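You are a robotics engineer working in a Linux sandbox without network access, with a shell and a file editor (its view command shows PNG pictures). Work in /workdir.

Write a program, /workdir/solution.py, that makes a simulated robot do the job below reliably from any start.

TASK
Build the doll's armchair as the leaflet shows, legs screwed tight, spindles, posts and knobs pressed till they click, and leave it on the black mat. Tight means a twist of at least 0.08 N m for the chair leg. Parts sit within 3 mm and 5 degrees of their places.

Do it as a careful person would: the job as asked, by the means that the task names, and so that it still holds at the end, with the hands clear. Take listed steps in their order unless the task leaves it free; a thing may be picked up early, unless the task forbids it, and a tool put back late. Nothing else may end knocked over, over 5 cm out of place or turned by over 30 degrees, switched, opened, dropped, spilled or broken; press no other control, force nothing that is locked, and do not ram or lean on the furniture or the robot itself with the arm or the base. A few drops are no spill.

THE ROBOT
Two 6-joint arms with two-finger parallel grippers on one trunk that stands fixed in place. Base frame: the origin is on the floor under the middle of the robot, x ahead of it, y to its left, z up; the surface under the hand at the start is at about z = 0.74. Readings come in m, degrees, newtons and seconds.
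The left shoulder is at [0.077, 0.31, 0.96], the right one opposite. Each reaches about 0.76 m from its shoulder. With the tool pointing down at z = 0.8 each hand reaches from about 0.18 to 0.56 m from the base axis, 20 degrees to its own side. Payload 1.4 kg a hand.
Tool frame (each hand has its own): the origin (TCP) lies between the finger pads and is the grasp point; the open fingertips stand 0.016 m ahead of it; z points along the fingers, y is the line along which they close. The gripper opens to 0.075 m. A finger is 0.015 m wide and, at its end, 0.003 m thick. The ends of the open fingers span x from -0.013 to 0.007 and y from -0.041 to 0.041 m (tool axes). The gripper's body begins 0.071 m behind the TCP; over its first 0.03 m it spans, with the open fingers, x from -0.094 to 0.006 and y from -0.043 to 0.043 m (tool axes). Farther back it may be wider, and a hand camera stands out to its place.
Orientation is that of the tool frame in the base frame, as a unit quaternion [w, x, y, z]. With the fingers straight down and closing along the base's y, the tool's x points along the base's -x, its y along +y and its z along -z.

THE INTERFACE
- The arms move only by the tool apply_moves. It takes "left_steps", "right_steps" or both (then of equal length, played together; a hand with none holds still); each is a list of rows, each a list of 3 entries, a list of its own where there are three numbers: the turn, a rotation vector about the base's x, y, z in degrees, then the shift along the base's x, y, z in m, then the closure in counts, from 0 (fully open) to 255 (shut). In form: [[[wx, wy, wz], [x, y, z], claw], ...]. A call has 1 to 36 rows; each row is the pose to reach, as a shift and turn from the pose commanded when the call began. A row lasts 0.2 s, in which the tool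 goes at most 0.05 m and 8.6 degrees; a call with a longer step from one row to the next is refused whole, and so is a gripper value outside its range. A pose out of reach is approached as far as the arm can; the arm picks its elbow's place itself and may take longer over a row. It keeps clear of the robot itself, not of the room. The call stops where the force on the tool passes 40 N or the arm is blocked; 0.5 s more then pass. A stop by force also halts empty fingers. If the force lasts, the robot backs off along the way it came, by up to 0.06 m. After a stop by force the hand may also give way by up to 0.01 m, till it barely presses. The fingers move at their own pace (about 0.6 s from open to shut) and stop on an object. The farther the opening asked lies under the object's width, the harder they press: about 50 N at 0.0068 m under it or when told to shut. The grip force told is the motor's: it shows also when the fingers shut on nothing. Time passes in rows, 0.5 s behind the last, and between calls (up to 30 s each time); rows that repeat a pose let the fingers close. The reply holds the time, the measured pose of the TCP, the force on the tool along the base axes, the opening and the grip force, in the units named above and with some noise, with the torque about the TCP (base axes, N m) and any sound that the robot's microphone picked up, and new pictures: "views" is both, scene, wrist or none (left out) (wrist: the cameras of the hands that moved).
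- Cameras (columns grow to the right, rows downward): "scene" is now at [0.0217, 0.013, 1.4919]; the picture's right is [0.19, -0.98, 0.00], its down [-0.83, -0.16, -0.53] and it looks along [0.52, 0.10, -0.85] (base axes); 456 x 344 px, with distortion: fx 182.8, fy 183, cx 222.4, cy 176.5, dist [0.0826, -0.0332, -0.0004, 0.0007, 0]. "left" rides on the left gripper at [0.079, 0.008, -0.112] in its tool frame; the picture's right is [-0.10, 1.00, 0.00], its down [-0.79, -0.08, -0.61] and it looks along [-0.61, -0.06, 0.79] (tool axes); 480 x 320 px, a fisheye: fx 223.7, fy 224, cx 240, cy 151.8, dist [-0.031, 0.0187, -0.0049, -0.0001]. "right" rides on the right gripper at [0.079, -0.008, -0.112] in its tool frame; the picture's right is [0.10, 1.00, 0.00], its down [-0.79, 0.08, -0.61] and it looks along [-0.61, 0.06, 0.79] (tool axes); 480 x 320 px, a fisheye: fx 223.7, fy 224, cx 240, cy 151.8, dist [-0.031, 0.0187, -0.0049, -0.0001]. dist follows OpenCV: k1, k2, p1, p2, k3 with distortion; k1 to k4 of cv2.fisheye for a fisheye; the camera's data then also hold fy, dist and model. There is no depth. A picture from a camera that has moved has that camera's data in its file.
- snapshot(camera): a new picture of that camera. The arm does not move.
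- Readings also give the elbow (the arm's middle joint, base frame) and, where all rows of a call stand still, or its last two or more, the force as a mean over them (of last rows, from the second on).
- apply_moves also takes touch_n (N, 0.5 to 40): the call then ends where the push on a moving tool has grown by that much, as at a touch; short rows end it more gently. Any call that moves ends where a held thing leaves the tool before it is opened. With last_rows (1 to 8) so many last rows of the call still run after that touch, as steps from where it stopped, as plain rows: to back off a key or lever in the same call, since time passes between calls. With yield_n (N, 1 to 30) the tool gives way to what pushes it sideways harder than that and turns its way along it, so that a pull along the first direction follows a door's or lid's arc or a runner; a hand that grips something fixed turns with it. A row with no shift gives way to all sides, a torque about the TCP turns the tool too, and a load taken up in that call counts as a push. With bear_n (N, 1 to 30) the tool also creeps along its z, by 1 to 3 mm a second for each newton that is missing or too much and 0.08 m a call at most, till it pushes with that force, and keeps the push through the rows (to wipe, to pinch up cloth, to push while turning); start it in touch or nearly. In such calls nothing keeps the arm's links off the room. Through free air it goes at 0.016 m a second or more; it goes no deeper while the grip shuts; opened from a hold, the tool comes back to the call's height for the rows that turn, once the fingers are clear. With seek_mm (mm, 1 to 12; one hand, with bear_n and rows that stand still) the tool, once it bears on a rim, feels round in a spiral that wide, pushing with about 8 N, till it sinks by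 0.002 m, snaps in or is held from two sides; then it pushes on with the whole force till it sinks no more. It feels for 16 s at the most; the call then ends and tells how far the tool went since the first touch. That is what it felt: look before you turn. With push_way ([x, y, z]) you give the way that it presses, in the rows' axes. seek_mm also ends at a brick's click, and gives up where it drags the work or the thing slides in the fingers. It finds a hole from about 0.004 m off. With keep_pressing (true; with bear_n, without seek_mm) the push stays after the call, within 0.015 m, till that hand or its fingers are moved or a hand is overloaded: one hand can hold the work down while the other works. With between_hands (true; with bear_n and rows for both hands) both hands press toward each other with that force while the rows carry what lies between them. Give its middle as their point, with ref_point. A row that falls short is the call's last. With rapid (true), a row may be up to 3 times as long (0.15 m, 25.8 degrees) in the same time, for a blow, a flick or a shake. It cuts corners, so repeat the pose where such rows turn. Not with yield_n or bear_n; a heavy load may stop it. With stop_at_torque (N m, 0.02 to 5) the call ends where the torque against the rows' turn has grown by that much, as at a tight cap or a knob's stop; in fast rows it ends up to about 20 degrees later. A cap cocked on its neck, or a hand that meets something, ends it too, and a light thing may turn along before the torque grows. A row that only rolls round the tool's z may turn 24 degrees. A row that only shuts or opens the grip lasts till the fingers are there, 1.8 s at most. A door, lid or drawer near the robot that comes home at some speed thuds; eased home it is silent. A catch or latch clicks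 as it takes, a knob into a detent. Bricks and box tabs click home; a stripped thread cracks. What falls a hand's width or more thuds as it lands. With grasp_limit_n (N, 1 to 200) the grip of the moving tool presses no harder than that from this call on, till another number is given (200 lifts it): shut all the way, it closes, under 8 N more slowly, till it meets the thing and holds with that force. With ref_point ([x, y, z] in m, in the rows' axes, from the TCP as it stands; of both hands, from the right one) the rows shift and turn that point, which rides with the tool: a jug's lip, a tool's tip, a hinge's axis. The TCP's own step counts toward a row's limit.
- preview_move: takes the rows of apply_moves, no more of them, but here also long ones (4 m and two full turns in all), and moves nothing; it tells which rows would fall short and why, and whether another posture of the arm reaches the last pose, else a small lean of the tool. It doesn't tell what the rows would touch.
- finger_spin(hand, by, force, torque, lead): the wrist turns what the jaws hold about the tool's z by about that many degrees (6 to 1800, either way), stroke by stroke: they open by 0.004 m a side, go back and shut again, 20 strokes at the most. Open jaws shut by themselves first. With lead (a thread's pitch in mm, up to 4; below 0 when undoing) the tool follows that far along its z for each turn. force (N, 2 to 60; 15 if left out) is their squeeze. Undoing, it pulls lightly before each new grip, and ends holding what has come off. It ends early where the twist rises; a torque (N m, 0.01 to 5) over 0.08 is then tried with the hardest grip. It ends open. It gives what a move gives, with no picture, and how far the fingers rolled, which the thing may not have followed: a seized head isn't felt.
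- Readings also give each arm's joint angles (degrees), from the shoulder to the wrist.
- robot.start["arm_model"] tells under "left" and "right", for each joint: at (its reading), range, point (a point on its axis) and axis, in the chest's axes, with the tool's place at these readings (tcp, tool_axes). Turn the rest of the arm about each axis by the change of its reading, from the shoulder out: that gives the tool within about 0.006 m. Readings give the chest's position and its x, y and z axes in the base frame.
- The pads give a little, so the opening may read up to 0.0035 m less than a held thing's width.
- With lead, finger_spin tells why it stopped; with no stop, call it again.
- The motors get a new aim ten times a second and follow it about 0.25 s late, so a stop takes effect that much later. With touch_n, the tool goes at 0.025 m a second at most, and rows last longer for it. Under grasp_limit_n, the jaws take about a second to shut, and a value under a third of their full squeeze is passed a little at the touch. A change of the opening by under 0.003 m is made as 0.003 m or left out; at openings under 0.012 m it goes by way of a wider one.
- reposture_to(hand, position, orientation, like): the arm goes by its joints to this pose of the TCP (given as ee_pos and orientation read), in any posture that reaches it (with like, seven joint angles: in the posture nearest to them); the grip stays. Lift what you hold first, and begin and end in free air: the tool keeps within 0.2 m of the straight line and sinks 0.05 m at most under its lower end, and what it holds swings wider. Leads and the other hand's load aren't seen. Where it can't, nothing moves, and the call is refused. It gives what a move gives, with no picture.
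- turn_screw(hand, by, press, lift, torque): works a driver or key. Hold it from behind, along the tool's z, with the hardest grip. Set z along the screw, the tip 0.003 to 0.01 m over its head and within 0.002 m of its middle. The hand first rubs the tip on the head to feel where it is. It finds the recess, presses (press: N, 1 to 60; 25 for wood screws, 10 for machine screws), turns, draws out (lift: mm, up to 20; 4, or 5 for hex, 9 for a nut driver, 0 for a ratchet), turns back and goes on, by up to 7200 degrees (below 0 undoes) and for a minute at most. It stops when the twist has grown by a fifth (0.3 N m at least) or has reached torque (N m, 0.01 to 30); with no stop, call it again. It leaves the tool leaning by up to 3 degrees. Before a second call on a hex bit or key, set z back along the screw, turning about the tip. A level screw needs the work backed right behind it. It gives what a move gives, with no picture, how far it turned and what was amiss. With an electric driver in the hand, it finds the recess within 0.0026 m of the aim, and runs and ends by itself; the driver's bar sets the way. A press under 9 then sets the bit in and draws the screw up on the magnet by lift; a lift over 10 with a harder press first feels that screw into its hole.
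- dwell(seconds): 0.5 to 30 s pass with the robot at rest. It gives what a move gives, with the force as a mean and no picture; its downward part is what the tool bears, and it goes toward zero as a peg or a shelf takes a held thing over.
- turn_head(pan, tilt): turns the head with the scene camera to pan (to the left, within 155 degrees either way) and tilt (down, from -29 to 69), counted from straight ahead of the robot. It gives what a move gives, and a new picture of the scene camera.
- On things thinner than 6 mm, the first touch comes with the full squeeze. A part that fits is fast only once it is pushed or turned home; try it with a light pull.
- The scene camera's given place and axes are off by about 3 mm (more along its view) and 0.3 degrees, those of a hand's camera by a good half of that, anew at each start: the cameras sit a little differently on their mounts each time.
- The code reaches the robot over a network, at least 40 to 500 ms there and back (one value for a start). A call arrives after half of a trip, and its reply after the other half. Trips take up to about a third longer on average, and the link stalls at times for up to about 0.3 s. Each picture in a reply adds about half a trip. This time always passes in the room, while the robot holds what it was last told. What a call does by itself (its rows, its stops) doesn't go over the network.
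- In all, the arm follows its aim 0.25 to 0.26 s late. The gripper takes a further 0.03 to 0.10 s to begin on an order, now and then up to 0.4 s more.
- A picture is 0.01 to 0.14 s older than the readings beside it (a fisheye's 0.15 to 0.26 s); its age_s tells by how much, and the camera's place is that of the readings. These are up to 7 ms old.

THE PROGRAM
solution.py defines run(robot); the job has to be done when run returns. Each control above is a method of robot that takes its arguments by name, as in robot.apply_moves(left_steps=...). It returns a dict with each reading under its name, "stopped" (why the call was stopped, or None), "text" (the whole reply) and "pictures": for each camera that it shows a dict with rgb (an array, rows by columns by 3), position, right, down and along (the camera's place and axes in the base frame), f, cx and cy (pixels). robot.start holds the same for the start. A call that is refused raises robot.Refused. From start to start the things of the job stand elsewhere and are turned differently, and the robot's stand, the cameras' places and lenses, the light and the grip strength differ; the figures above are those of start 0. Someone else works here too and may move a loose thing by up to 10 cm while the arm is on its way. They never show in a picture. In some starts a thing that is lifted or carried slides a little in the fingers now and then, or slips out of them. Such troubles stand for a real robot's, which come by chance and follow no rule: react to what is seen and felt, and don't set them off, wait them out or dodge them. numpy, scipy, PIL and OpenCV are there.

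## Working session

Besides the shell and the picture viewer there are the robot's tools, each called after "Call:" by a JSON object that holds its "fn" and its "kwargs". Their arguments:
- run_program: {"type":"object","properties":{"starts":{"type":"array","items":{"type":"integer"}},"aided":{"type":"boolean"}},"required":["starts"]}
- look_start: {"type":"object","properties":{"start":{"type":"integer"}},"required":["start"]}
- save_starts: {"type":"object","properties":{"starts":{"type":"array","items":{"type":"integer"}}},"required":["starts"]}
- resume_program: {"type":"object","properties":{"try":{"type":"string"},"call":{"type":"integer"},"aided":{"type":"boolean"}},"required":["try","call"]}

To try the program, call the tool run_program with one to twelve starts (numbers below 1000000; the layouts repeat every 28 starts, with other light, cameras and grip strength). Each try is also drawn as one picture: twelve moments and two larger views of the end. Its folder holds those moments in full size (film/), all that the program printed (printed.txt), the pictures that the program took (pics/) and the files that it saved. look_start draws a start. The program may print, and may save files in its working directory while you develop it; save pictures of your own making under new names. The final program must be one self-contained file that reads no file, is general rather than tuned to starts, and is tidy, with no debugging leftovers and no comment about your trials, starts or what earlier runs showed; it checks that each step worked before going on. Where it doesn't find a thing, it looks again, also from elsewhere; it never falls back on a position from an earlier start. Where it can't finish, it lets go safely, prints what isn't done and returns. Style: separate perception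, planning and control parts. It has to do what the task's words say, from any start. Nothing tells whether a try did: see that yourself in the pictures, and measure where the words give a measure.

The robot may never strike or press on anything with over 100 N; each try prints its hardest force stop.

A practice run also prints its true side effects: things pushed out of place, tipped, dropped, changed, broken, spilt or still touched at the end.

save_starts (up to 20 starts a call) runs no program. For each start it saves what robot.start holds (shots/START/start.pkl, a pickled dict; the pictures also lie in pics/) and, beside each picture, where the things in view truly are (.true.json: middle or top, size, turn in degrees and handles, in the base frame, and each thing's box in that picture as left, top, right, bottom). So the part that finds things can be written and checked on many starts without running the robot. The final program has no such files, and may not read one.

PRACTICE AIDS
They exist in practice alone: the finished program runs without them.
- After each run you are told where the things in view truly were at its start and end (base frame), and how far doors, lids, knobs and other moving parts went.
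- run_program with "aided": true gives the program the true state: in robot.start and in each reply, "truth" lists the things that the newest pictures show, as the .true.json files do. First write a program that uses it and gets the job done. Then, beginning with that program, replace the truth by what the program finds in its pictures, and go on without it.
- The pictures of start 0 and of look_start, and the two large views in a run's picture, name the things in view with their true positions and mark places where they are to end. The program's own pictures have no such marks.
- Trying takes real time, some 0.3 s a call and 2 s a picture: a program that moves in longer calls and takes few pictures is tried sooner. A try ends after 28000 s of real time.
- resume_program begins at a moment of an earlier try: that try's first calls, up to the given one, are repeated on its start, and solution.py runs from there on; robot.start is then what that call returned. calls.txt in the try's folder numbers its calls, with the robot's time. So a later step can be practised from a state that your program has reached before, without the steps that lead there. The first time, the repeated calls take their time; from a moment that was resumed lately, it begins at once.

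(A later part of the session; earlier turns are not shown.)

```bash
cd /workdir && cat src/b1_models.py src/b2_kinematics.py
```

```text
# ======================================================================================
# Models of the kit, the workplace and the hands. Shapes are in millimetres.
# Every part goes on along its own -z. The seat's origin is the middle of its top; x runs to its back.
# ======================================================================================

TABLE = 0.74
MAT_TOP = TABLE + 0.002
MAT_SIDE = 0.25
BENCH_SPAN = vec([(-0.225, -0.48), (0.48, 0.48)])

# Log ratios of red to green and of green to blue, and a quarter of the log brightness, all against the bench.
TINTS = {"bench": (0, 0, 0), "mat": (0.18, -0.22, -0.1), "border": (0.38, 0.1, 0.11), "rack": (0.41, 0.13, 0.03),
         "paper": (0.24, -0.17, 0.05), "maple": (0.36, 0.1, 0.07), "cherry": (0.63, 0.11, 0.03),
         "walnut": (0.52, 0.14, -0.11), "robot": (0.19, -0.16, -0.15), "steel": (0.23, -0.18, 0.08)}


def millimetres(*values):
    return vec(*values) / 1000


def through(x, y, bottom, top, radius):
    return [Hole(x, y, top, radius, 1), Hole(x, y, bottom, radius, -1)]


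STUDS = mirrored([(-55.5, 64), (58.5, 64)])
SPINDLE_HOLES = [(58, 32), (58, 0), (58, -32)]
TALL_POST_HOLES = mirrored([(58, 64)])
SHORT_POST_HOLES = mirrored([(-33, 64)])
POST_FOOT = [(0, 5), (12, 5), (12.01, 9), (16, 9), (18, 8), (28, 8), (36, 9.1), (44, 8.6), (56, 6.4), (62, 8.5), (66, 9)]

SHAPES = {
    "seat": [Board(mirrored([(-75, 71.5), (-63.3, 84), (64.6, 80), (75, 69.6)]), -18, 0, "cherry")]
    + [Turning([(-29, 2), (-18, 2)], "steel", (x, y, 0)) for x, y in STUDS],
    "leg": [Turning([(0, 12), (18, 11.6), (20, 11.6), (24, 6.6), (28, 9.8), (30, 10.4), (33, 6.6), (42, 9.6), (52, 11.7),
                     (60, 11.9), (72, 9.8), (83, 7.4), (86, 9.2), (100, 6.6)], "maple")],
    "spindle": [Turning([(0, 4), (12, 4.9), (22, 5.9), (28, 4.5), (45, 6.1), (60, 6.6), (72, 6.1), (90, 4.3), (97, 5.4),
                         (104, 4.5), (125, 3.8), (143, 3.3), (156, 2.8)], "walnut")],
    "tall post": [Turning(POST_FOOT + [(66.01, 6), (146, 6), (146.01, 4), (184, 4)], "maple")],
    "short post": [Turning(POST_FOOT + [(66.01, 4), (82, 4)], "maple")],
    "arm": [Board(mirrored([(-64.6, 8), (-55.6, 15.3), (57.6, 12.6), (64.6, 7.5)]), 0, 14, "cherry")]
    + through(-41.5, 0, 0, 14, 4.3) + through(49.7, 0, 0, 14, 6.3),
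    "crest": [Board(mirrored([(-10, 76.3), (-6.3, 80), (6.3, 80), (10, 76.3)]), 0, 26, "cherry")]
    + through(0, 64, 0, 26, 4.3) + through(0, -64, 0, 26, 4.3),
    "knob": [Turning([(0, 6), (4, 8), (9, 8), (15, 5.5), (20, 1)], "walnut")],
}

def lying(name, foot, head):
    """The pose of a turned part that rests on its side, touching at two heights of its profile."""
    shape = SHAPES[name][0]
    (low, high), (wide, narrow) = millimetres(foot, head), shape.radius_at(millimetres(foot, head))
    return on_table(name, turn(y=90 + math.degrees(math.atan2(wide - narrow, high - low))))


def on_table(name, T):
    """A part turned like this, resting on the plane z = 0 with its middle over the origin."""
    balls = carry_probes(T, SHAPES[name][0].probes)
    middle = carry(T, SHAPES[name][0].centre)
    return shift(-middle[0], -middle[1], -(balls[:, 2] - balls[:, 3]).min()) @ T


# The ways in which each part can lie on the bench.
RESTS = {"seat": [on_table("seat", turn(x=180))],
         "leg": [lying("leg", 5, 60), on_table("leg", np.eye(4))],
         "spindle": [lying("spindle", 60, 97)],
         "tall post": [lying("tall post", 66, 146), lying("tall post", 36, 66)],
         "short post": [lying("short post", 16, 66)],
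         "arm": [on_table("arm", np.eye(4)), on_table("arm", turn(x=90))],
         "crest": [on_table("crest", turn(y=angle)) for angle in (0, 90, -90, 180)],
         "knob": [lying("knob", 4, 9), on_table("knob", np.eye(4))]}

# A rack: its middle from the mat's middle, its size, the height of the rods' feet, their pitch, and the rods.
RACKS = [((110, 256), (52, 221, 28), 6, 56, ["leg"] * 4),
         ((0, -235), (36, 128, 20), 8, 46, ["spindle"] * 3),
         ((110, -260), (44, 188, 20), 8, 48, ["tall post"] * 2 + ["short post"] * 2)]

MAT = [Board(oblong(250, 250), 0, 2, "mat")]
BENCH = [Board(mirrored([(-210.5, 464.5), (465, 464.5)]), -1, 0, "bench")]
BENCH_BORDER = [Board(mirrored([(-225, 480), (480, 480)]), -30, -0.2, "border")]
NEIGHBOURS = [Board([(x, side * y) for x in (-300, 700) for y in (545, 1000)], -30, 30, None) for side in (1, -1)]
LEAFLET = [Solid(millimetres(mirrored([(0, 212, 0), (152, 212, 263), (170, 212, 0)])), "paper")]
PEDESTAL = [Board(mirrored([(-70, 405), (157, 405)]), 600, 893, "robot"), Turning([(893, 40), (1450, 25)], "robot", (-40, 0, 0))]


def finger_shapes(side):
    """One finger, in the tool's axes, with its pad in the plane y = 0."""
    knuckle = [(5, -0.5, -8), (5, 6.9, -8), (-22, -0.5, -8), (-22, 6.9, -8)]
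    root = [(x, y, -50.7) for x in (5, -65) for y in (3.3, 24.5)]
    tip = [(x, y, 16) for x in (5, -5.3) for y in (0, 2.9)] + [(-13.3, 0, 7.7), (-13.3, 3.9, 7.7)]
    carrier = [(x, y, z) for x in (5, -90) for y in (3.3, 25) for z in (-58, -71)]
    return [Solid(millimetres(corners) * (1, side, 1), "robot") for corners in (tip + knuckle, knuckle + root, root + carrier)]


FINGERS = {side: finger_shapes(side) for side in (1, -1)}
HOUSING = [Board(mirrored([(-94, 43), (6, 43)]), -92, -63, "robot"), Turning([(-200, 30), (-92, 30)], "robot", (-44, 0, 0))]
CAMERA = [Board(mirrored([(64, 22), (98, 22)]), -135, -100, "robot"), Board(mirrored([(-20, 12), (64, 12)]), -135, -112, "robot")]

# The arm's links: the number of the joint that carries each, its place there, and its shapes.
LINKS = [(1, np.eye(4), [Turning([(-40, 42), (305, 42)], "robot")]),
         (2, shift(z=0.06) @ turn(y=90), [Turning([(-45, 48), (30, 48), (50, 33), (210, 33), (220, 42), (285, 42)], "robot")]),
         (3, shift(z=0.025) @ turn(y=90), [Turning([(0, 40), (74, 40)], "robot")]),
         (3, shift(0.074), [Turning([(-35, 36), (100, 38)], "robot")])]


# ======================================================================================
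# The arms' kinematics. Joints: base yaw, shoulder, elbow, wrist pitch, wrist yaw, roll.
# ======================================================================================

UPPER_ARM = 0.264
FOREARM = (0.245, 0.060)
WRIST_LINK = 0.074
WRIST_IN_TOOL = vec(-0.044, 0, -0.1663)
TOOL_AT_REST = np.array([[0.0, 0, 1], [0, 1, 0], [-1, 0, 0]])
JOINT_AXES = (2, 1, 1, 1, 2, 0)
JOINT_LIMITS = vec([(-100, 100), (-88, 118), (2, 175), (-88, 88), (-88, 88), (-118, 118)])


def tool_pose(position, bearing=0.0, lean=0.0, roll=0.0):
    """A tool pose that leans from straight down towards a bearing, and is then rolled about its own z."""
    return pose(position) @ turn(z=bearing) @ turn(y=180 - lean) @ turn(z=roll)


def turns(axis, angles):
    """A stack of turns about one axis."""
    out = np.tile(np.eye(4), np.shape(angles) + (1, 1))
    i, j = (axis + 1) % 3, (axis + 2) % 3
    out[..., i, i] = out[..., j, j] = np.cos(np.radians(angles))
    out[..., j, i] = np.sin(np.radians(angles))
    out[..., i, j] = -out[..., j, i]
    return out


def leeway(q):
    """How many degrees the joints keep from their limits, and the arm from being stretched out."""
    free = np.minimum(q - JOINT_LIMITS[:, 0], JOINT_LIMITS[:, 1] - q).min(-1)
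    return np.nan_to_num(np.minimum(free, (q[..., 2] - 24) / 2), nan=-90)


class Linkage:
    """One arm. Its methods take single poses or joint vectors as well as stacks of them."""

    def __init__(self, side):
        self.sign = 1 if side == "left" else -1
        self.foot = vec(0.06, 0.3 * self.sign, 0.96)
        self.offsets = [pose(self.foot), shift(0.02), shift(z=UPPER_ARM) @ turn(y=-90),
                        shift(FOREARM[0], 0, FOREARM[1]), shift(WRIST_LINK), np.eye(4)]
        self.flange = pose(rotation=TOOL_AT_REST) @ pose(-WRIST_IN_TOOL)

    def links(self, q):
        """The frames at the six joints, and at the tool."""
        steps = [offset @ turns(axis, q[..., i]) for i, (offset, axis) in enumerate(zip(self.offsets, JOINT_AXES))]
        return list(itertools.accumulate(steps + [self.flange], np.matmul))

    def tool(self, q):
        return self.links(q)[-1]

    def jacobian(self, q):
        """The tool's turn and shift, in base axes, for a radian of each joint."""
        links = self.links(q)
        axes = np.array([link[:3, k] for link, k in zip(links, JOINT_AXES)])
        levers = origin(links[-1]) - np.array([origin(link) for link in links[:6]])
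        return np.vstack([axes.T, np.cross(axes, levers).T])

    def joints(self, T):
        """The joint angles for a tool pose; not a number if the arm is too short. Limits are not checked."""
        wrist = T[..., :3, :3] @ WRIST_IN_TOOL + origin(T) - self.foot
        base = np.arctan2(wrist[..., 1], wrist[..., 0])
        hand = turns(2, -np.degrees(base))[..., :3, :3] @ T[..., :3, :3] @ TOOL_AT_REST.T
        pitch = np.pi / 2 + wrap(np.arctan2(-hand[..., 2, 0], hand[..., 0, 0]) - np.pi / 2, 2 * np.pi)
        out = np.hypot(wrist[..., 0], wrist[..., 1]) - 0.02 - WRIST_LINK * np.cos(pitch)
        up = wrist[..., 2] + WRIST_LINK * np.sin(pitch)
        forearm = math.hypot(*FOREARM)
        cosine = (out ** 2 + up ** 2 - UPPER_ARM ** 2 - forearm ** 2) / (2 * UPPER_ARM * forearm)
        bend = np.arccos(np.where(np.abs(cosine) < 1, cosine, np.nan))
        shoulder = np.arctan2(out, up) - np.arctan2(forearm * np.sin(bend), UPPER_ARM + forearm * np.cos(bend))
        elbow = bend + math.atan2(FOREARM[1], FOREARM[0])
        yaw, roll = np.arcsin(np.clip(hand[..., 1, 0], -1, 1)), np.arctan2(-hand[..., 1, 2], hand[..., 1, 1])
        return np.degrees(np.stack([base, shoulder, elbow, pitch - shoulder - elbow + np.pi / 2, yaw, roll], -1))
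```

```bash
cd /workdir && cat src/c_vision.py
```

```text
# ======================================================================================
# Perception: cameras, and fitting the outlines of known things to pictures.
# ======================================================================================

PIXEL_ORIGIN = -0.5
EDGE_NOISE = 1.0


class View(Frame):
    """A picture and the pose of the camera that took it."""

    def __init__(self, picture, local=None, doubt=None, parent=None):
        super().__init__(self.reported(picture) if local is None else local, doubt, parent)
        self.focal = vec(picture["f"], picture.get("fy", picture["f"]))
        self.middle = vec(picture["cx"], picture["cy"])
        self.dist = vec(picture["dist"])
        self.fisheye = picture["model"] == "fisheye"
        self.rgb = np.asarray(picture["rgb"], np.float32)
        self.size = vec(self.rgb.shape[1], self.rgb.shape[0])
        self.smooth = cv2.GaussianBlur(self.rgb, (0, 0), 0.6)

    @staticmethod
    def reported(picture):
        u, _, vt = np.linalg.svd(np.stack([picture[k] for k in ("right", "down", "along")], 1))
        return pose(picture["position"], u @ vt)

    def _bend(self, r):
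        k = self.dist
        if self.fisheye:
            return 1 + r ** 2 * (k[0] + r ** 2 * (k[1] + r ** 2 * (k[2] + r ** 2 * k[3])))
        r = np.minimum(r, 1.7)
        return 1 + r ** 2 * (k[0] + r ** 2 * (k[1] + r ** 2 * k[4]))

    def _skew(self, m):
        if self.fisheye:
            return 0.0
        x, y, (p1, p2) = m[..., 0], m[..., 1], self.dist[2:4]
        return np.stack([2 * p1 * x * y + p2 * (3 * x * x + y * y), p1 * (x * x + 3 * y * y) + 2 * p2 * x * y], -1)

    def project(self, points):
        local = carry(inverse(self.T), points)
        off = np.hypot(local[..., 0], local[..., 1]) + 1e-12
        r = np.arctan2(off, local[..., 2])
        if not self.fisheye:
            r = np.tan(np.minimum(r, 1.3))
        m = local[..., :2] * (r / off)[..., None]
        return (m * self._bend(r)[..., None] + self._skew(m)) * self.focal + self.middle + PIXEL_ORIGIN

    def rays(self, pixels):
        bent = (np.asarray(pixels, float) - self.middle - PIXEL_ORIGIN) / self.focal
        m = bent
        for _ in range(6):
            m = (bent - self._skew(m)) / self._bend(np.linalg.norm(m, axis=-1))[..., None]
        r = np.linalg.norm(m, axis=-1, keepdims=True) + 1e-12
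        angle = r if self.fisheye else np.arctan(r)
        return np.concatenate([m / r * np.sin(angle), np.cos(angle)], -1) @ self.T[:3, :3].T

    def on_level(self, pixels, z):
        rays = self.rays(pixels)
        return self.position + rays * ((z - self.position[2]) / rays[..., 2:])

    def shows(self, pixels, margin=3):
        inside = ((pixels > margin) & (pixels < self.size - 1 - margin)).all(-1)
        if self.fisheye:
            inside &= np.linalg.norm(pixels - self.size / 2, axis=-1) < 0.49 * self.size[0] - margin
        return inside

    def colours(self, pixels):
        pixels = np.asarray(pixels, np.float32)
        grid = pixels.reshape(len(pixels), -1, 2)
        found = cv2.remap(self.smooth, grid, None, cv2.INTER_CUBIC, borderMode=cv2.BORDER_REPLICATE)
        return found.reshape(pixels.shape[:-1] + (3,))


def tint(rgb):
    """Log colour ratios and log brightness. Their differences do not depend on exposure or colour cast."""
    log = np.log(np.maximum(rgb, 0) + 6.0)
    return np.stack([log[..., 0] - log[..., 1], log[..., 1] - log[..., 2], log.mean(-1) / 4], -1)


def cast(eye, rays, things):
    """For each ray, the range and the tint of the first thing that it meets."""
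    ranges, tints = np.full(len(rays), np.inf), np.full((len(rays), 3), np.nan)
    for thing in things:
        back = inverse(thing.T)
        local_eye, local_rays = carry(back, eye), rays @ back[:3, :3].T
        for shape in thing.shapes:
            to_centre = shape.centre - local_eye
            near = np.flatnonzero(to_centre @ to_centre - np.maximum(local_rays @ to_centre, 0) ** 2 < shape.radius ** 2)
            if len(near):
                met = shape.range_along(local_eye, local_rays[near])
                first = met < ranges[near]
                ranges[near[first]] = met[first]
                tints[near[first]] = TINTS.get(shape.material, np.nan)
    return ranges, tints


class Outline:
    """Points on the outlines that some things should show in a view, and the edges found across them."""

    STEP = 0.5

    def __init__(self, view, things, scene, pitch=4.0):
        self.view, self.things = view, things
        points, tangents, owners, creased = [np.zeros((0, 3))], [np.zeros((0, 3))], [np.zeros(0, int)], [np.zeros(0, bool)]
        for index, thing in enumerate(things):
            T = thing.T
            eye = carry(inverse(T), view.position)
            for shape in thing.shapes:
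                for p, t in shape.outline(eye, pitch / view.focal[0]):
                    points.append(carry(T, p))
                    tangents.append(t @ T[:3, :3].T)
                    owners.append(np.full(len(p), index))
                    creased.append(np.full(len(p), isinstance(shape, Board)))
        on = view.shows(view.project(np.concatenate(points)))
        points, tangents, owners, creased = (np.concatenate(values)[on] for values in (points, tangents, owners, creased))
        pixels = view.project(points)
        along = unit(view.project(points + 1e-4 * tangents) - pixels)
        normals = along[:, ::-1] * (1, -1)
        depth = np.linalg.norm(points - view.position, axis=1)
        sides = [cast(view.position, view.rays(pixels + side * normals), scene) for side in (-2.0, 2.0)]
        slack = 0.004 + 0.03 * depth
        near, far = np.minimum(sides[0][0], sides[1][0]), np.maximum(sides[0][0], sides[1][0])
        contrast = (sides[1][1] - sides[0][1])[:, :2]
        seam = ~creased & (far < depth + slack) & (contrast == 0).all(1)
        on = (near > depth - 3 * slack) & (far > depth - slack) & ~seam
        self.points, self.owners, self.pixels = points[on], owners[on], pixels[on]
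        self.along, self.normals = along[on], normals[on]
        self.contrast = contrast[on]

    def jacobian(self, frames):
        """How far each point moves across its edge, in pixels, for a twist of each frame."""
        moved = [self.view.project(self.points + 1e-5 * axis) - self.pixels for axis in np.eye(3)]
        gradient = np.stack([(m * self.normals).sum(1) for m in moved], 1) / 1e-5
        blocks = []
        for frame in frames:
            T = frame.T
            moves = vec([frame in thing.lineage() for thing in self.things])[self.owners] - (frame in self.view.lineage())
            block = np.c_[np.cross(self.points - origin(T), gradient) @ T[:3, :3], gradient @ T[:3, :3]]
            blocks.append(block * moves[:, None])
        return blocks

    def edges(self, reach):
        """For offsets across each point: how well an edge there suits it, and that edge's exact offset."""
        offsets = np.arange(-reach - 2, reach + 2 + self.STEP, self.STEP)
        if not len(self.pixels):
            return np.zeros((0, len(offsets) - 8)), np.zeros((0, len(offsets) - 8))
        line = self.pixels[:, None] + offsets[:, None] * self.normals[:, None]
        strips = [self.view.colours(line + k * self.along[:, None]) for k in (-1.2, 0, 1.2)]
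        profile = np.mean(strips, 0)
        brightness = (profile[:, 8:] + profile[:, :-8]).mean(-1) / 2
        slope = np.linalg.norm(profile[:, 2:] - profile[:, :-2], axis=-1)
        before, here, after = slope[:, 2:-4], slope[:, 3:-3], slope[:, 4:-2]
        peak = (here > before) & (here >= after)
        exact = offsets[4:-4] + self.STEP * np.where(peak, (after - before) / (2 * (2 * here - before - after) + 1e-6), 0)
        askew = np.linalg.norm(strips[2] - strips[0], axis=-1)[:, 4:-4] / 2.4
        strength = np.maximum(here - 0.7 * askew - 1.5, 0) / (2.5 + 0.04 * brightness)
        hue = tint(profile)[..., :2]
        misfit = np.linalg.norm(hue[:, 8:] - hue[:, :-8] - self.contrast[:, None], axis=-1)
        allowed = 0.1 + 0.4 * np.linalg.norm(self.contrast, axis=-1, keepdims=True)
        suits = np.nan_to_num(0.1 + 0.9 * np.exp(-0.5 * (misfit / allowed) ** 2), nan=0.6)
        return peak * self.view.shows(line[:, 4:-4], 1) * suits * strength ** 2 / (1 + strength ** 2), exact

    def support(self, thing=None):
        """The share of a thing's outline that the picture bears out, and the number of points judged."""
        on = np.ones(len(self.points), bool) if thing is None else self.owners == self.things.index(thing)
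        if not on.any():
            return 0.0, 0
        merit, exact = self.edges(2)
        return float(np.minimum(2 * merit * (np.abs(exact) < 1.0), 1).max(1)[on].mean()), int(on.sum())


def best_offsets(J, mean, merit, exact, reach, trials):
    """The unknowns x, with prior N(mean, I), for which the offsets J x meet the most edges."""
    rows = np.arange(len(J))
    starts = [np.zeros(len(mean))]
    width = 1.5
    if trials:
        width = max(1.5, reach / 7)
        field = gaussian_filter1d(maximum_filter1d(merit, int(2 * width) | 1, axis=1), 2 * width, axis=1)
        guesses = mean + np.random.default_rng(0).standard_normal((trials, len(mean))) * 1.2
        some = rows[::1 + len(rows) // 500]
        cells = np.clip((guesses @ J[some].T + reach) / Outline.STEP + 0.5, 0, field.shape[1] - 1).astype(int)
        starts += list(guesses[np.argsort(-field[some, cells].sum(1))[:7]])
    order = np.argsort(-merit, axis=1)[:, :6]
    merit, exact = merit[rows[:, None], order], exact[rows[:, None], order]
    results = []
    for x in starts:
        for sigma in np.geomspace(width * 1.3, 0.55, 9 if trials else 5):
            weight = merit * np.exp(-0.5 * ((exact - (J @ x)[:, None]) / sigma) ** 2)
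            score = np.log1p(weight.sum(1) / 0.15).sum()
            weight /= weight.sum(1, keepdims=True) + 0.15
            noise = max(EDGE_NOISE, sigma) ** 2
            information = J.T @ (J * weight.sum(1)[:, None]) / noise
            x = np.linalg.solve(information + np.eye(len(x)), J.T @ (weight * exact).sum(1) / noise + mean)
        results.append((0.3 * score - 0.5 * length(x - mean) ** 2, x, information))
    return max(results, key=lambda result: result[0])[1:]


def fit(frames, sightings, rounds=3):
    """Adjust uncertain frames so that outlines meet edges. A sighting is (view, things to match, things that hide)."""
    priors = [frame.local for frame in frames]
    roots = [frame.doubt for frame in frames]
    state = np.zeros(6 * len(frames))
    for attempt in range(rounds):
        outlines = [Outline(*sighting) for sighting in sightings]
        J = np.vstack([np.hstack([block @ root for block, root in zip(outline.jacobian(frames), roots)])
                       for outline in outlines])
        if not len(J):
            return outlines
        wide = float(np.clip(3 * np.percentile(np.linalg.norm(J, axis=1), 80), 4, 30))
        reach = int(wide if attempt == 0 else 4 if attempt == rounds - 1 else max(4, wide / 3))
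        merit, exact = map(np.vstack, zip(*[outline.edges(reach) for outline in outlines]))
        step, information = best_offsets(J, -state, merit, exact, reach, 1500 if attempt == 0 and reach > 4 else 0)
        state += step
        for i, frame in enumerate(frames):
            frame.local = priors[i] @ pose_of(roots[i] @ state[6 * i:6 * i + 6])
    covariance = np.linalg.inv(information + np.eye(len(state)))
    for i, frame in enumerate(frames):
        frame.doubt = roots[i] @ np.linalg.cholesky(covariance[6 * i:6 * i + 6, 6 * i:6 * i + 6])
    return [Outline(*sighting) for sighting in sightings]


class Evidence:
    """Where a view shows a material that the known scene does not explain: +1 there, -1 where not, 0 where it cannot tell."""

    def __init__(self, view, scene, material, highest):
        self.view, self.stride = view, 2 if view.fisheye else 1
        pixels = np.stack(np.meshgrid(*[np.arange(0, size, self.stride) for size in view.size]), -1)
        ranges, expected = np.full(pixels.shape[:2], np.inf), np.full(pixels.shape[:2] + (3,), np.nan)
        rays, on = view.rays(pixels), view.shows(pixels)
        on &= rays[..., 2] < -0.1
        ranges[on], expected[on] = cast(view.position, rays[on], scene)
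        seen = tint(view.smooth[::self.stride, ::self.stride])
        known = np.isfinite(expected[..., 0])
        surplus = seen - expected
        surplus -= np.median(surplus[known], 0) if known.any() else 0
        towards = TINTS[material] - expected
        apart = np.linalg.norm(towards, axis=-1)
        share = (surplus * towards).sum(-1) / (apart ** 2 + 1e-6)
        astray = np.linalg.norm(surplus - np.clip(share, 0, 1.3)[..., None] * towards, axis=-1)
        heights = view.position[2] + np.where(known, ranges, 0) * rays[..., 2]
        unsure = cv2.dilate((~known | ~(apart > 0.15) | (heights > highest)).astype(np.uint8), np.ones((3, 3), np.uint8))
        self.map = np.nan_to_num(np.clip(5 * (share - 0.45), -1, 1) * np.clip(2 - astray / 0.11, 0, 1)) * (1 - unsure)
        self.pixels = pixels[self.map > 0.3]

    def at(self, points):
        cells = np.round(self.view.project(points) / self.stride).astype(int)
        inside = ((cells >= 0) & (cells < self.map.shape[::-1])).all(-1)
        cells = np.clip(cells, 0, np.array(self.map.shape[::-1]) - 1)
        return self.map[cells[..., 1], cells[..., 0]] * inside

    def likeness(self, shape, poses):
        """For each pose of a shape, about 1 if the material fills it and not the bench around it."""
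        body = carry(poses, shape.probes[::1 + len(shape.probes) // 60, :3] * 0.92 + 0.08 * shape.centre)
        around = carry(poses, halo(shape))
        aside = np.abs(around[..., 2] - carry(poses, shape.centre[None])[..., 2]) < 0.008
        inner, outer = self.at(body), self.at(around) * aside
        filled = inner.sum(1) / (np.abs(inner).sum(1) + 0.2 * inner.shape[1])
        return 1.2 * filled - np.maximum(outer, 0).sum(1) / (aside.sum(1) + 1)


def halo(shape, distance=0.009):
    """Points all round a shape, at some distance from it."""
    balls = shape.probes[::1 + len(shape.probes) // 40]
    ways = unit(vec([way for way in itertools.product((-1, 0, 1), repeat=3) if np.count_nonzero(way) in (1, 2)]))
    points = (balls[:, None, :3] + (balls[:, None, 3:] + distance) * ways).reshape(-1, 3)
    points = points[shape.clearance(points) > 0.8 * distance]
    return points[::1 + len(points) // 150]


def find_mat(view):
    """Roughly where the mat's middle is: a square that is not green, amid green, between the racks."""
    step = 0.004
    xs, ys = np.arange(0.05, 0.85, step), np.arange(-0.7, 0.7, step)
    ground = np.stack([*np.meshgrid(xs, ys, indexing="ij"), np.full((len(xs), len(ys)), TABLE)], -1)
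    seen = tint(view.colours(view.project(ground)))
    green = seen[..., 0] < np.percentile(seen[30:140, 75:275, 0], 25) + 0.11
    x, y = np.meshgrid(np.arange(-45, 46) * step, np.arange(-100, 101) * step, indexing="ij")
    off = np.maximum(np.abs(x), np.abs(y))
    pattern = 1.0 * (off < MAT_SIDE / 2 + 0.03) - 2.0 * (off < MAT_SIDE / 2)
    for middle, size, *_ in RACKS:
        pattern -= (np.abs(x - middle[0] / 1000) < size[0] / 2000) & (np.abs(y - middle[1] / 1000) < size[1] / 2000)
    score = cv2.filter2D(2.0 * green - 1, -1, pattern, borderType=cv2.BORDER_CONSTANT)
    score[(xs < 0.25) | (xs > 0.6)] = score[:, np.abs(ys) > 0.3] = -np.inf
    return ground[np.unravel_index(score.argmax(), score.shape)]
```

```bash
cd /workdir && cat src/d_world.py
```

```text
# ======================================================================================
# Perception: what the program believes about its hands, the workplace and the parts.
# ======================================================================================

RESTING = spread(tilt=0.05, yaw=1.0, xy=0.0015, z=0.0001)


def widen(doubt, more):
    return np.linalg.cholesky(doubt @ doubt.T + more @ more.T + 1e-14 * np.eye(6))


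class Misreading:
    """A Kalman filter for how far a hand truly is from where its motors read it, as a twist in the tool's axes."""

    LOCAL = spread(tilt=0.25, yaw=0.25, xy=0.0012, z=0.0012)
    RANGE = 25.0

    def __init__(self, linkage):
        self.linkage, self.last = linkage, vec(0, 30, 90, 30, 0, 0)
        self.mean = np.zeros(self.features(self.last).shape[1])
        self.covariance = np.eye(len(self.mean))

    def features(self, q):
        T, J, angle = self.linkage.tool(q), self.linkage.jacobian(q), np.radians(q)
        to_tool = np.kron(np.eye(2), T[:3, :3].T)
        per_degree = np.radians(to_tool @ J)
        of_base = np.block([[np.eye(3), np.zeros((3, 3))], [np.cross(np.eye(3), origin(T) - self.linkage.foot).T, np.eye(3)]])
        waves = [0.6 + 0 * q, 0.6 * np.sin(angle), 0.6 * np.cos(angle), 0.25 * np.sin(2 * angle), 0.25 * np.cos(2 * angle), 1.2 * J[5]]
        return np.hstack([self.LOCAL, spread(2.5, 2.5, 0.002, 0.002), to_tool @ of_base @ spread(0.3, 0.4, 0.003, 0.002)]
                         + [per_degree * wave for wave in waves])

    def _moved_to(self, q):
        kept = np.ones(len(self.mean))
        kept[:6] = 0.97 * math.exp(-length(q - self.last) / self.RANGE)
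        return kept * self.mean, np.outer(kept, kept) * self.covariance + np.diag(1 - kept ** 2)

    def expected(self, q):
        """The twist at these joint angles, and the root of its covariance."""
        H, (mean, covariance) = self.features(q), self._moved_to(q)
        return H @ mean, np.linalg.cholesky(H @ covariance @ H.T)

    def learn(self, q, twist, doubt):
        """Take over what a picture made of the expected twist."""
        H, (mean, covariance) = self.features(q), self._moved_to(q)
        before = H @ covariance @ H.T
        gain = covariance @ H.T @ np.linalg.inv(before)
        self.mean = mean + gain @ (twist - H @ mean)
        self.covariance = covariance - gain @ (before - doubt @ doubt.T) @ gain.T
        self.last = q


class Hand(Frame):
    """An arm and its gripper. The frame is the true pose of the tool."""

    def __init__(self, side, reply):
        super().__init__(np.eye(4))
        self.side, self.linkage = side, Linkage(side)
        self.misreading = Misreading(self.linkage)
        self.fingers = {sign: Thing("finger", shapes, np.eye(4), parent=self) for sign, shapes in FINGERS.items()}
        self.housing = Thing("housing", HOUSING, np.eye(4), parent=self)
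        self.camera_case = Thing("camera", CAMERA, np.eye(4), parent=self)
        self.links = [Thing("link", shapes, np.eye(4)) for _, _, shapes in LINKS]
        self.held = None
        self.read(reply)
        mount = inverse(self.reading) @ View.reported(reply["pictures"][side])
        self.camera = Frame(mount, spread(0.2, 0.2, 0.0018, 0.0018), self)

    @property
    def things(self):
        return [*self.fingers.values(), self.housing, self.camera_case, *self.links]

    def read(self, reply):
        quaternion = np.roll(reply[self.side + "_orientation"], -1)
        self.reading = pose(reply[self.side + "_ee_pos"], Rotation.from_quat(quaternion).as_matrix())
        self.q = self.linkage.joints(self.reading)
        self.width = reply[self.side + "_gripper_width"]
        self.force = vec(reply.get(self.side + "_mean force", reply[self.side + "_wrist_force"]))
        self.torque = vec(reply[self.side + "_ft_torque"])
        twist, self.doubt = self.misreading.expected(self.q)
        self.local = self.reading @ pose_of(twist)
        for sign, finger in self.fingers.items():
            finger.local = shift(y=sign * self.width / 2)
        frames = self.linkage.links(self.q)
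        for link, (joint, place, _) in zip(self.links, LINKS):
            link.local = frames[joint] @ place

    def learn(self):
        self.misreading.learn(self.q, twist_of(inverse(self.reading) @ self.local), self.doubt)

    def error_at(self, q):
        return pose_of(self.misreading.expected(q)[0])

    def rough_joints(self, T):
        """About what the joints read when the tool is truly at this pose, or at each of a stack."""
        return self.linkage.joints(T @ inverse(self.error_at(vec(0, 30, 90, 30, 0, 0))))

    def joints_for(self, T):
        q = self.rough_joints(T)
        for _ in range(2):
            if np.isnan(q).any():
                break
            q = self.linkage.joints(T @ inverse(self.error_at(q)))
        return q


class Part(Thing):
    """A part of the kit. Its state is unseen, racked, loose, held or mounted."""

    def __init__(self, name, local=None, parent=None, state="unseen"):
        super().__init__(name, SHAPES[name], np.eye(4) if local is None else local, RESTING, parent)
        self.state = state


class World:
    def __init__(self, reply):
        self.hands = [Hand(side, reply) for side in ("left", "right")]
        self.station = Frame(shift(z=TABLE))
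        self.head = None
        self.mat, self.bench, self.border = (Thing(name, shapes, np.eye(4), parent=self.station) for name, shapes in
                                             (("mat", MAT), ("bench", BENCH), ("border", BENCH_BORDER)))
        self.leaflet = Thing("leaflet", LEAFLET, shift(0.17), parent=self.station)
        self.pedestal = Thing("pedestal", PEDESTAL, np.eye(4))
        self.racks, self.parts = [], [Part(name) for name in ("seat", "arm", "arm", "crest", "knob", "knob")]
        self.chair = self.parts[0]
        for middle, (depth, width, height), foot, pitch, rods in RACKS:
            rack = Thing("rack", [Board(oblong(depth, width), 0, height, "rack")], shift(*millimetres(middle)), parent=self.station)
            self.racks.append(rack)
            self.parts += [Part(name, pose(millimetres(0, pitch * (i - (len(rods) - 1) / 2), foot)), rack, "racked")
                           for i, name in enumerate(rods)]

    def other(self, hand):
        return self.hands[hand is self.hands[0]]

    def assembly(self, part):
        """A part and all that is mounted on it."""
        return [other for other in self.parts if part in other.lineage()]

    def surroundings(self):
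        fixtures = [self.mat, self.bench, self.border, self.leaflet, self.pedestal] + self.racks
        return fixtures + [part for part in self.parts if part.state != "unseen"]

    def scene(self, view):
        """All that may show in a view."""
        own = [hand.camera_case for hand in self.hands if hand in view.lineage()]
        return self.surroundings() + [thing for hand in self.hands for thing in hand.things if thing not in own]

    def view(self, name, picture):
        if name == "scene":
            return View(picture, np.eye(4), parent=self.head)
        return View(picture, np.eye(4), parent=self.hands[name == "right"].camera)

    def update(self, pictures, subjects=()):
        """Fit the hands and these parts to new pictures. The workplace and the racked rods are the landmarks."""
        views = [self.view(name, picture) for name, picture in pictures.items()]
        matched = [self.mat, self.bench] + self.racks + [part for part in self.parts if part.state == "racked"]
        matched += [part for part in self.parts if part not in matched and any(s in part.lineage() for s in subjects)]
        hands = [hand for hand in self.hands if any(hand in frame.lineage() for frame in views + list(subjects))]
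        outlines = fit(hands + list(subjects), [(view, matched, self.scene(view)) for view in views])
        for hand in hands:
            hand.learn()
        return outlines

    def calibrate(self, hand, picture):
        """Find how a camera sits on its hand, from the fingers in its picture."""
        view = self.view(hand.side, picture)
        tips = [Thing("finger", finger.shapes[:2], finger.local, parent=hand) for finger in hand.fingers.values()]
        return fit([hand.camera], [(view, tips, self.scene(view))])

    def survey(self, picture):
        """Find the workplace and the leaflet in a picture of the scene camera. Tells whether that worked."""
        self.head = Frame(View.reported(picture), spread(0.3, 0.3, 0.003, 0.005))
        view = self.view("scene", picture)
        self.station.local, self.station.doubt = pose(find_mat(view)), spread(yaw=2, xy=0.008)
        landmarks = [self.mat, self.bench] + self.racks + [part for part in self.parts if part.state == "racked"]
        found = fit([self.head, self.station], [(view, landmarks, self.scene(view))], 4)[0].support()[0] > 0.5
        tried = []
        for y, yaw in itertools.product((-0.08, 0, 0.08), (-9, 9)):
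            self.leaflet.local, self.leaflet.doubt = shift(0.215, y) @ turn(z=yaw), spread(yaw=5, xy=0.03)
            outline = fit([self.leaflet], [(view, [self.leaflet], self.scene(view))], 4)[0]
            tried.append((np.prod(outline.support()), self.leaflet.local))
        self.leaflet.local = max(tried, key=lambda trial: trial[0])[1]
        return found

    def evidence(self, view, part):
        scene = [thing for thing in self.scene(view) if thing not in self.assembly(part)]
        return Evidence(view, scene, part.shapes[0].material, TABLE + 0.01)

    def on_bench(self, points, margin=0.0):
        local = carry(inverse(self.station.T), points)[..., :2]
        return ((local > BENCH_SPAN[0] + margin) & (local < BENCH_SPAN[1] - margin)).all(-1)

    def floor_at(self, point):
        return MAT_TOP if np.abs(carry(inverse(self.station.T), point)[:2]).max() < MAT_SIDE / 2 else TABLE

    def guesses(self, part, evidence, near=None, within=1.0):
        """The likeliest ways for a part to lie where a view shows its material."""
        shape, found = part.shapes[0], []
        for rank, rest in enumerate(RESTS[part.name]):
            spots = evidence.view.on_level(evidence.pixels, TABLE + carry(rest, shape.centre)[2])
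            spots = spots[self.on_bench(spots) & (near is None or np.linalg.norm((spots - near)[:, :2], axis=1) < within)]
            pitch = max(0.003, shape.radius / 18)
            spots = spots[np.unique(np.round(spots / pitch), axis=0, return_index=True)[1]]
            yaws = turns(2, np.arange(0, 180, 7.5 if shape.radius > 0.02 else 45))
            for some in np.array_split(spots, 1 + len(spots) // 100) if len(spots) else []:
                poses = (np.array([shift(x, y, self.floor_at((x, y, 0))) for x, y, _ in some])[:, None] @ yaws @ rest).reshape(-1, 4, 4)
                scores = evidence.likeness(shape, poses) - 0.02 * rank
                found += [(scores[i], poses[i]) for i in np.argsort(-scores)[:2]]
        return sorted(found, key=lambda guess: -guess[0])

    def spot(self, part, view, near=None, within=1.0):
        """Look for a part lying on the bench. If the view shows it, it is set there."""
        evidence = self.evidence(view, part)
        guesses = self.guesses(part, evidence, near, within)
        if not guesses or guesses[0][0] < 0.5:
            return False
        part.parent, part.local, part.state = None, guesses[0][1], "loose"
        self.identify(part, view)
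        return True

    def identify(self, part, view):
        """Try the ways in which a part may lie about where it is believed to be, and keep the one that suits best."""
        shape, tried = part.shapes[0], []
        middle = carry(part.T, shape.centre)
        stubby = np.ptp(shape.probes[:, :3], axis=0).max() < 2 * np.median(np.ptp(shape.probes[:, :3], axis=0))
        for rank, rest in enumerate(RESTS[part.name]):
            lengthwise = np.eye(3)[np.ptp(shape.probes[:, :3], axis=0).argmax()]
            facing = heading(part.T[:3, :3] @ lengthwise) - heading(rest[:3, :3] @ lengthwise)
            for yaw in facing + np.arange(0, 360, 180 if not stubby else 90 if shape.radius > 0.02 else 45):
                stand = Frame(shift(*middle[:2], self.floor_at(middle)) @ turn(z=yaw), spread(yaw=15 if shape.radius < 0.02 else 4, xy=0.004))
                part.parent, part.local = stand, rest
                outline = fit([stand], [(view, self.assembly(part), self.scene(view))], 4)[0]
                tried.append((outline.support()[0] - 0.03 * (rank > 0), part.T))
        part.parent, part.local, part.doubt = None, max(tried, key=lambda trial: trial[0])[1], RESTING
        return max(trial[0] for trial in tried)
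```

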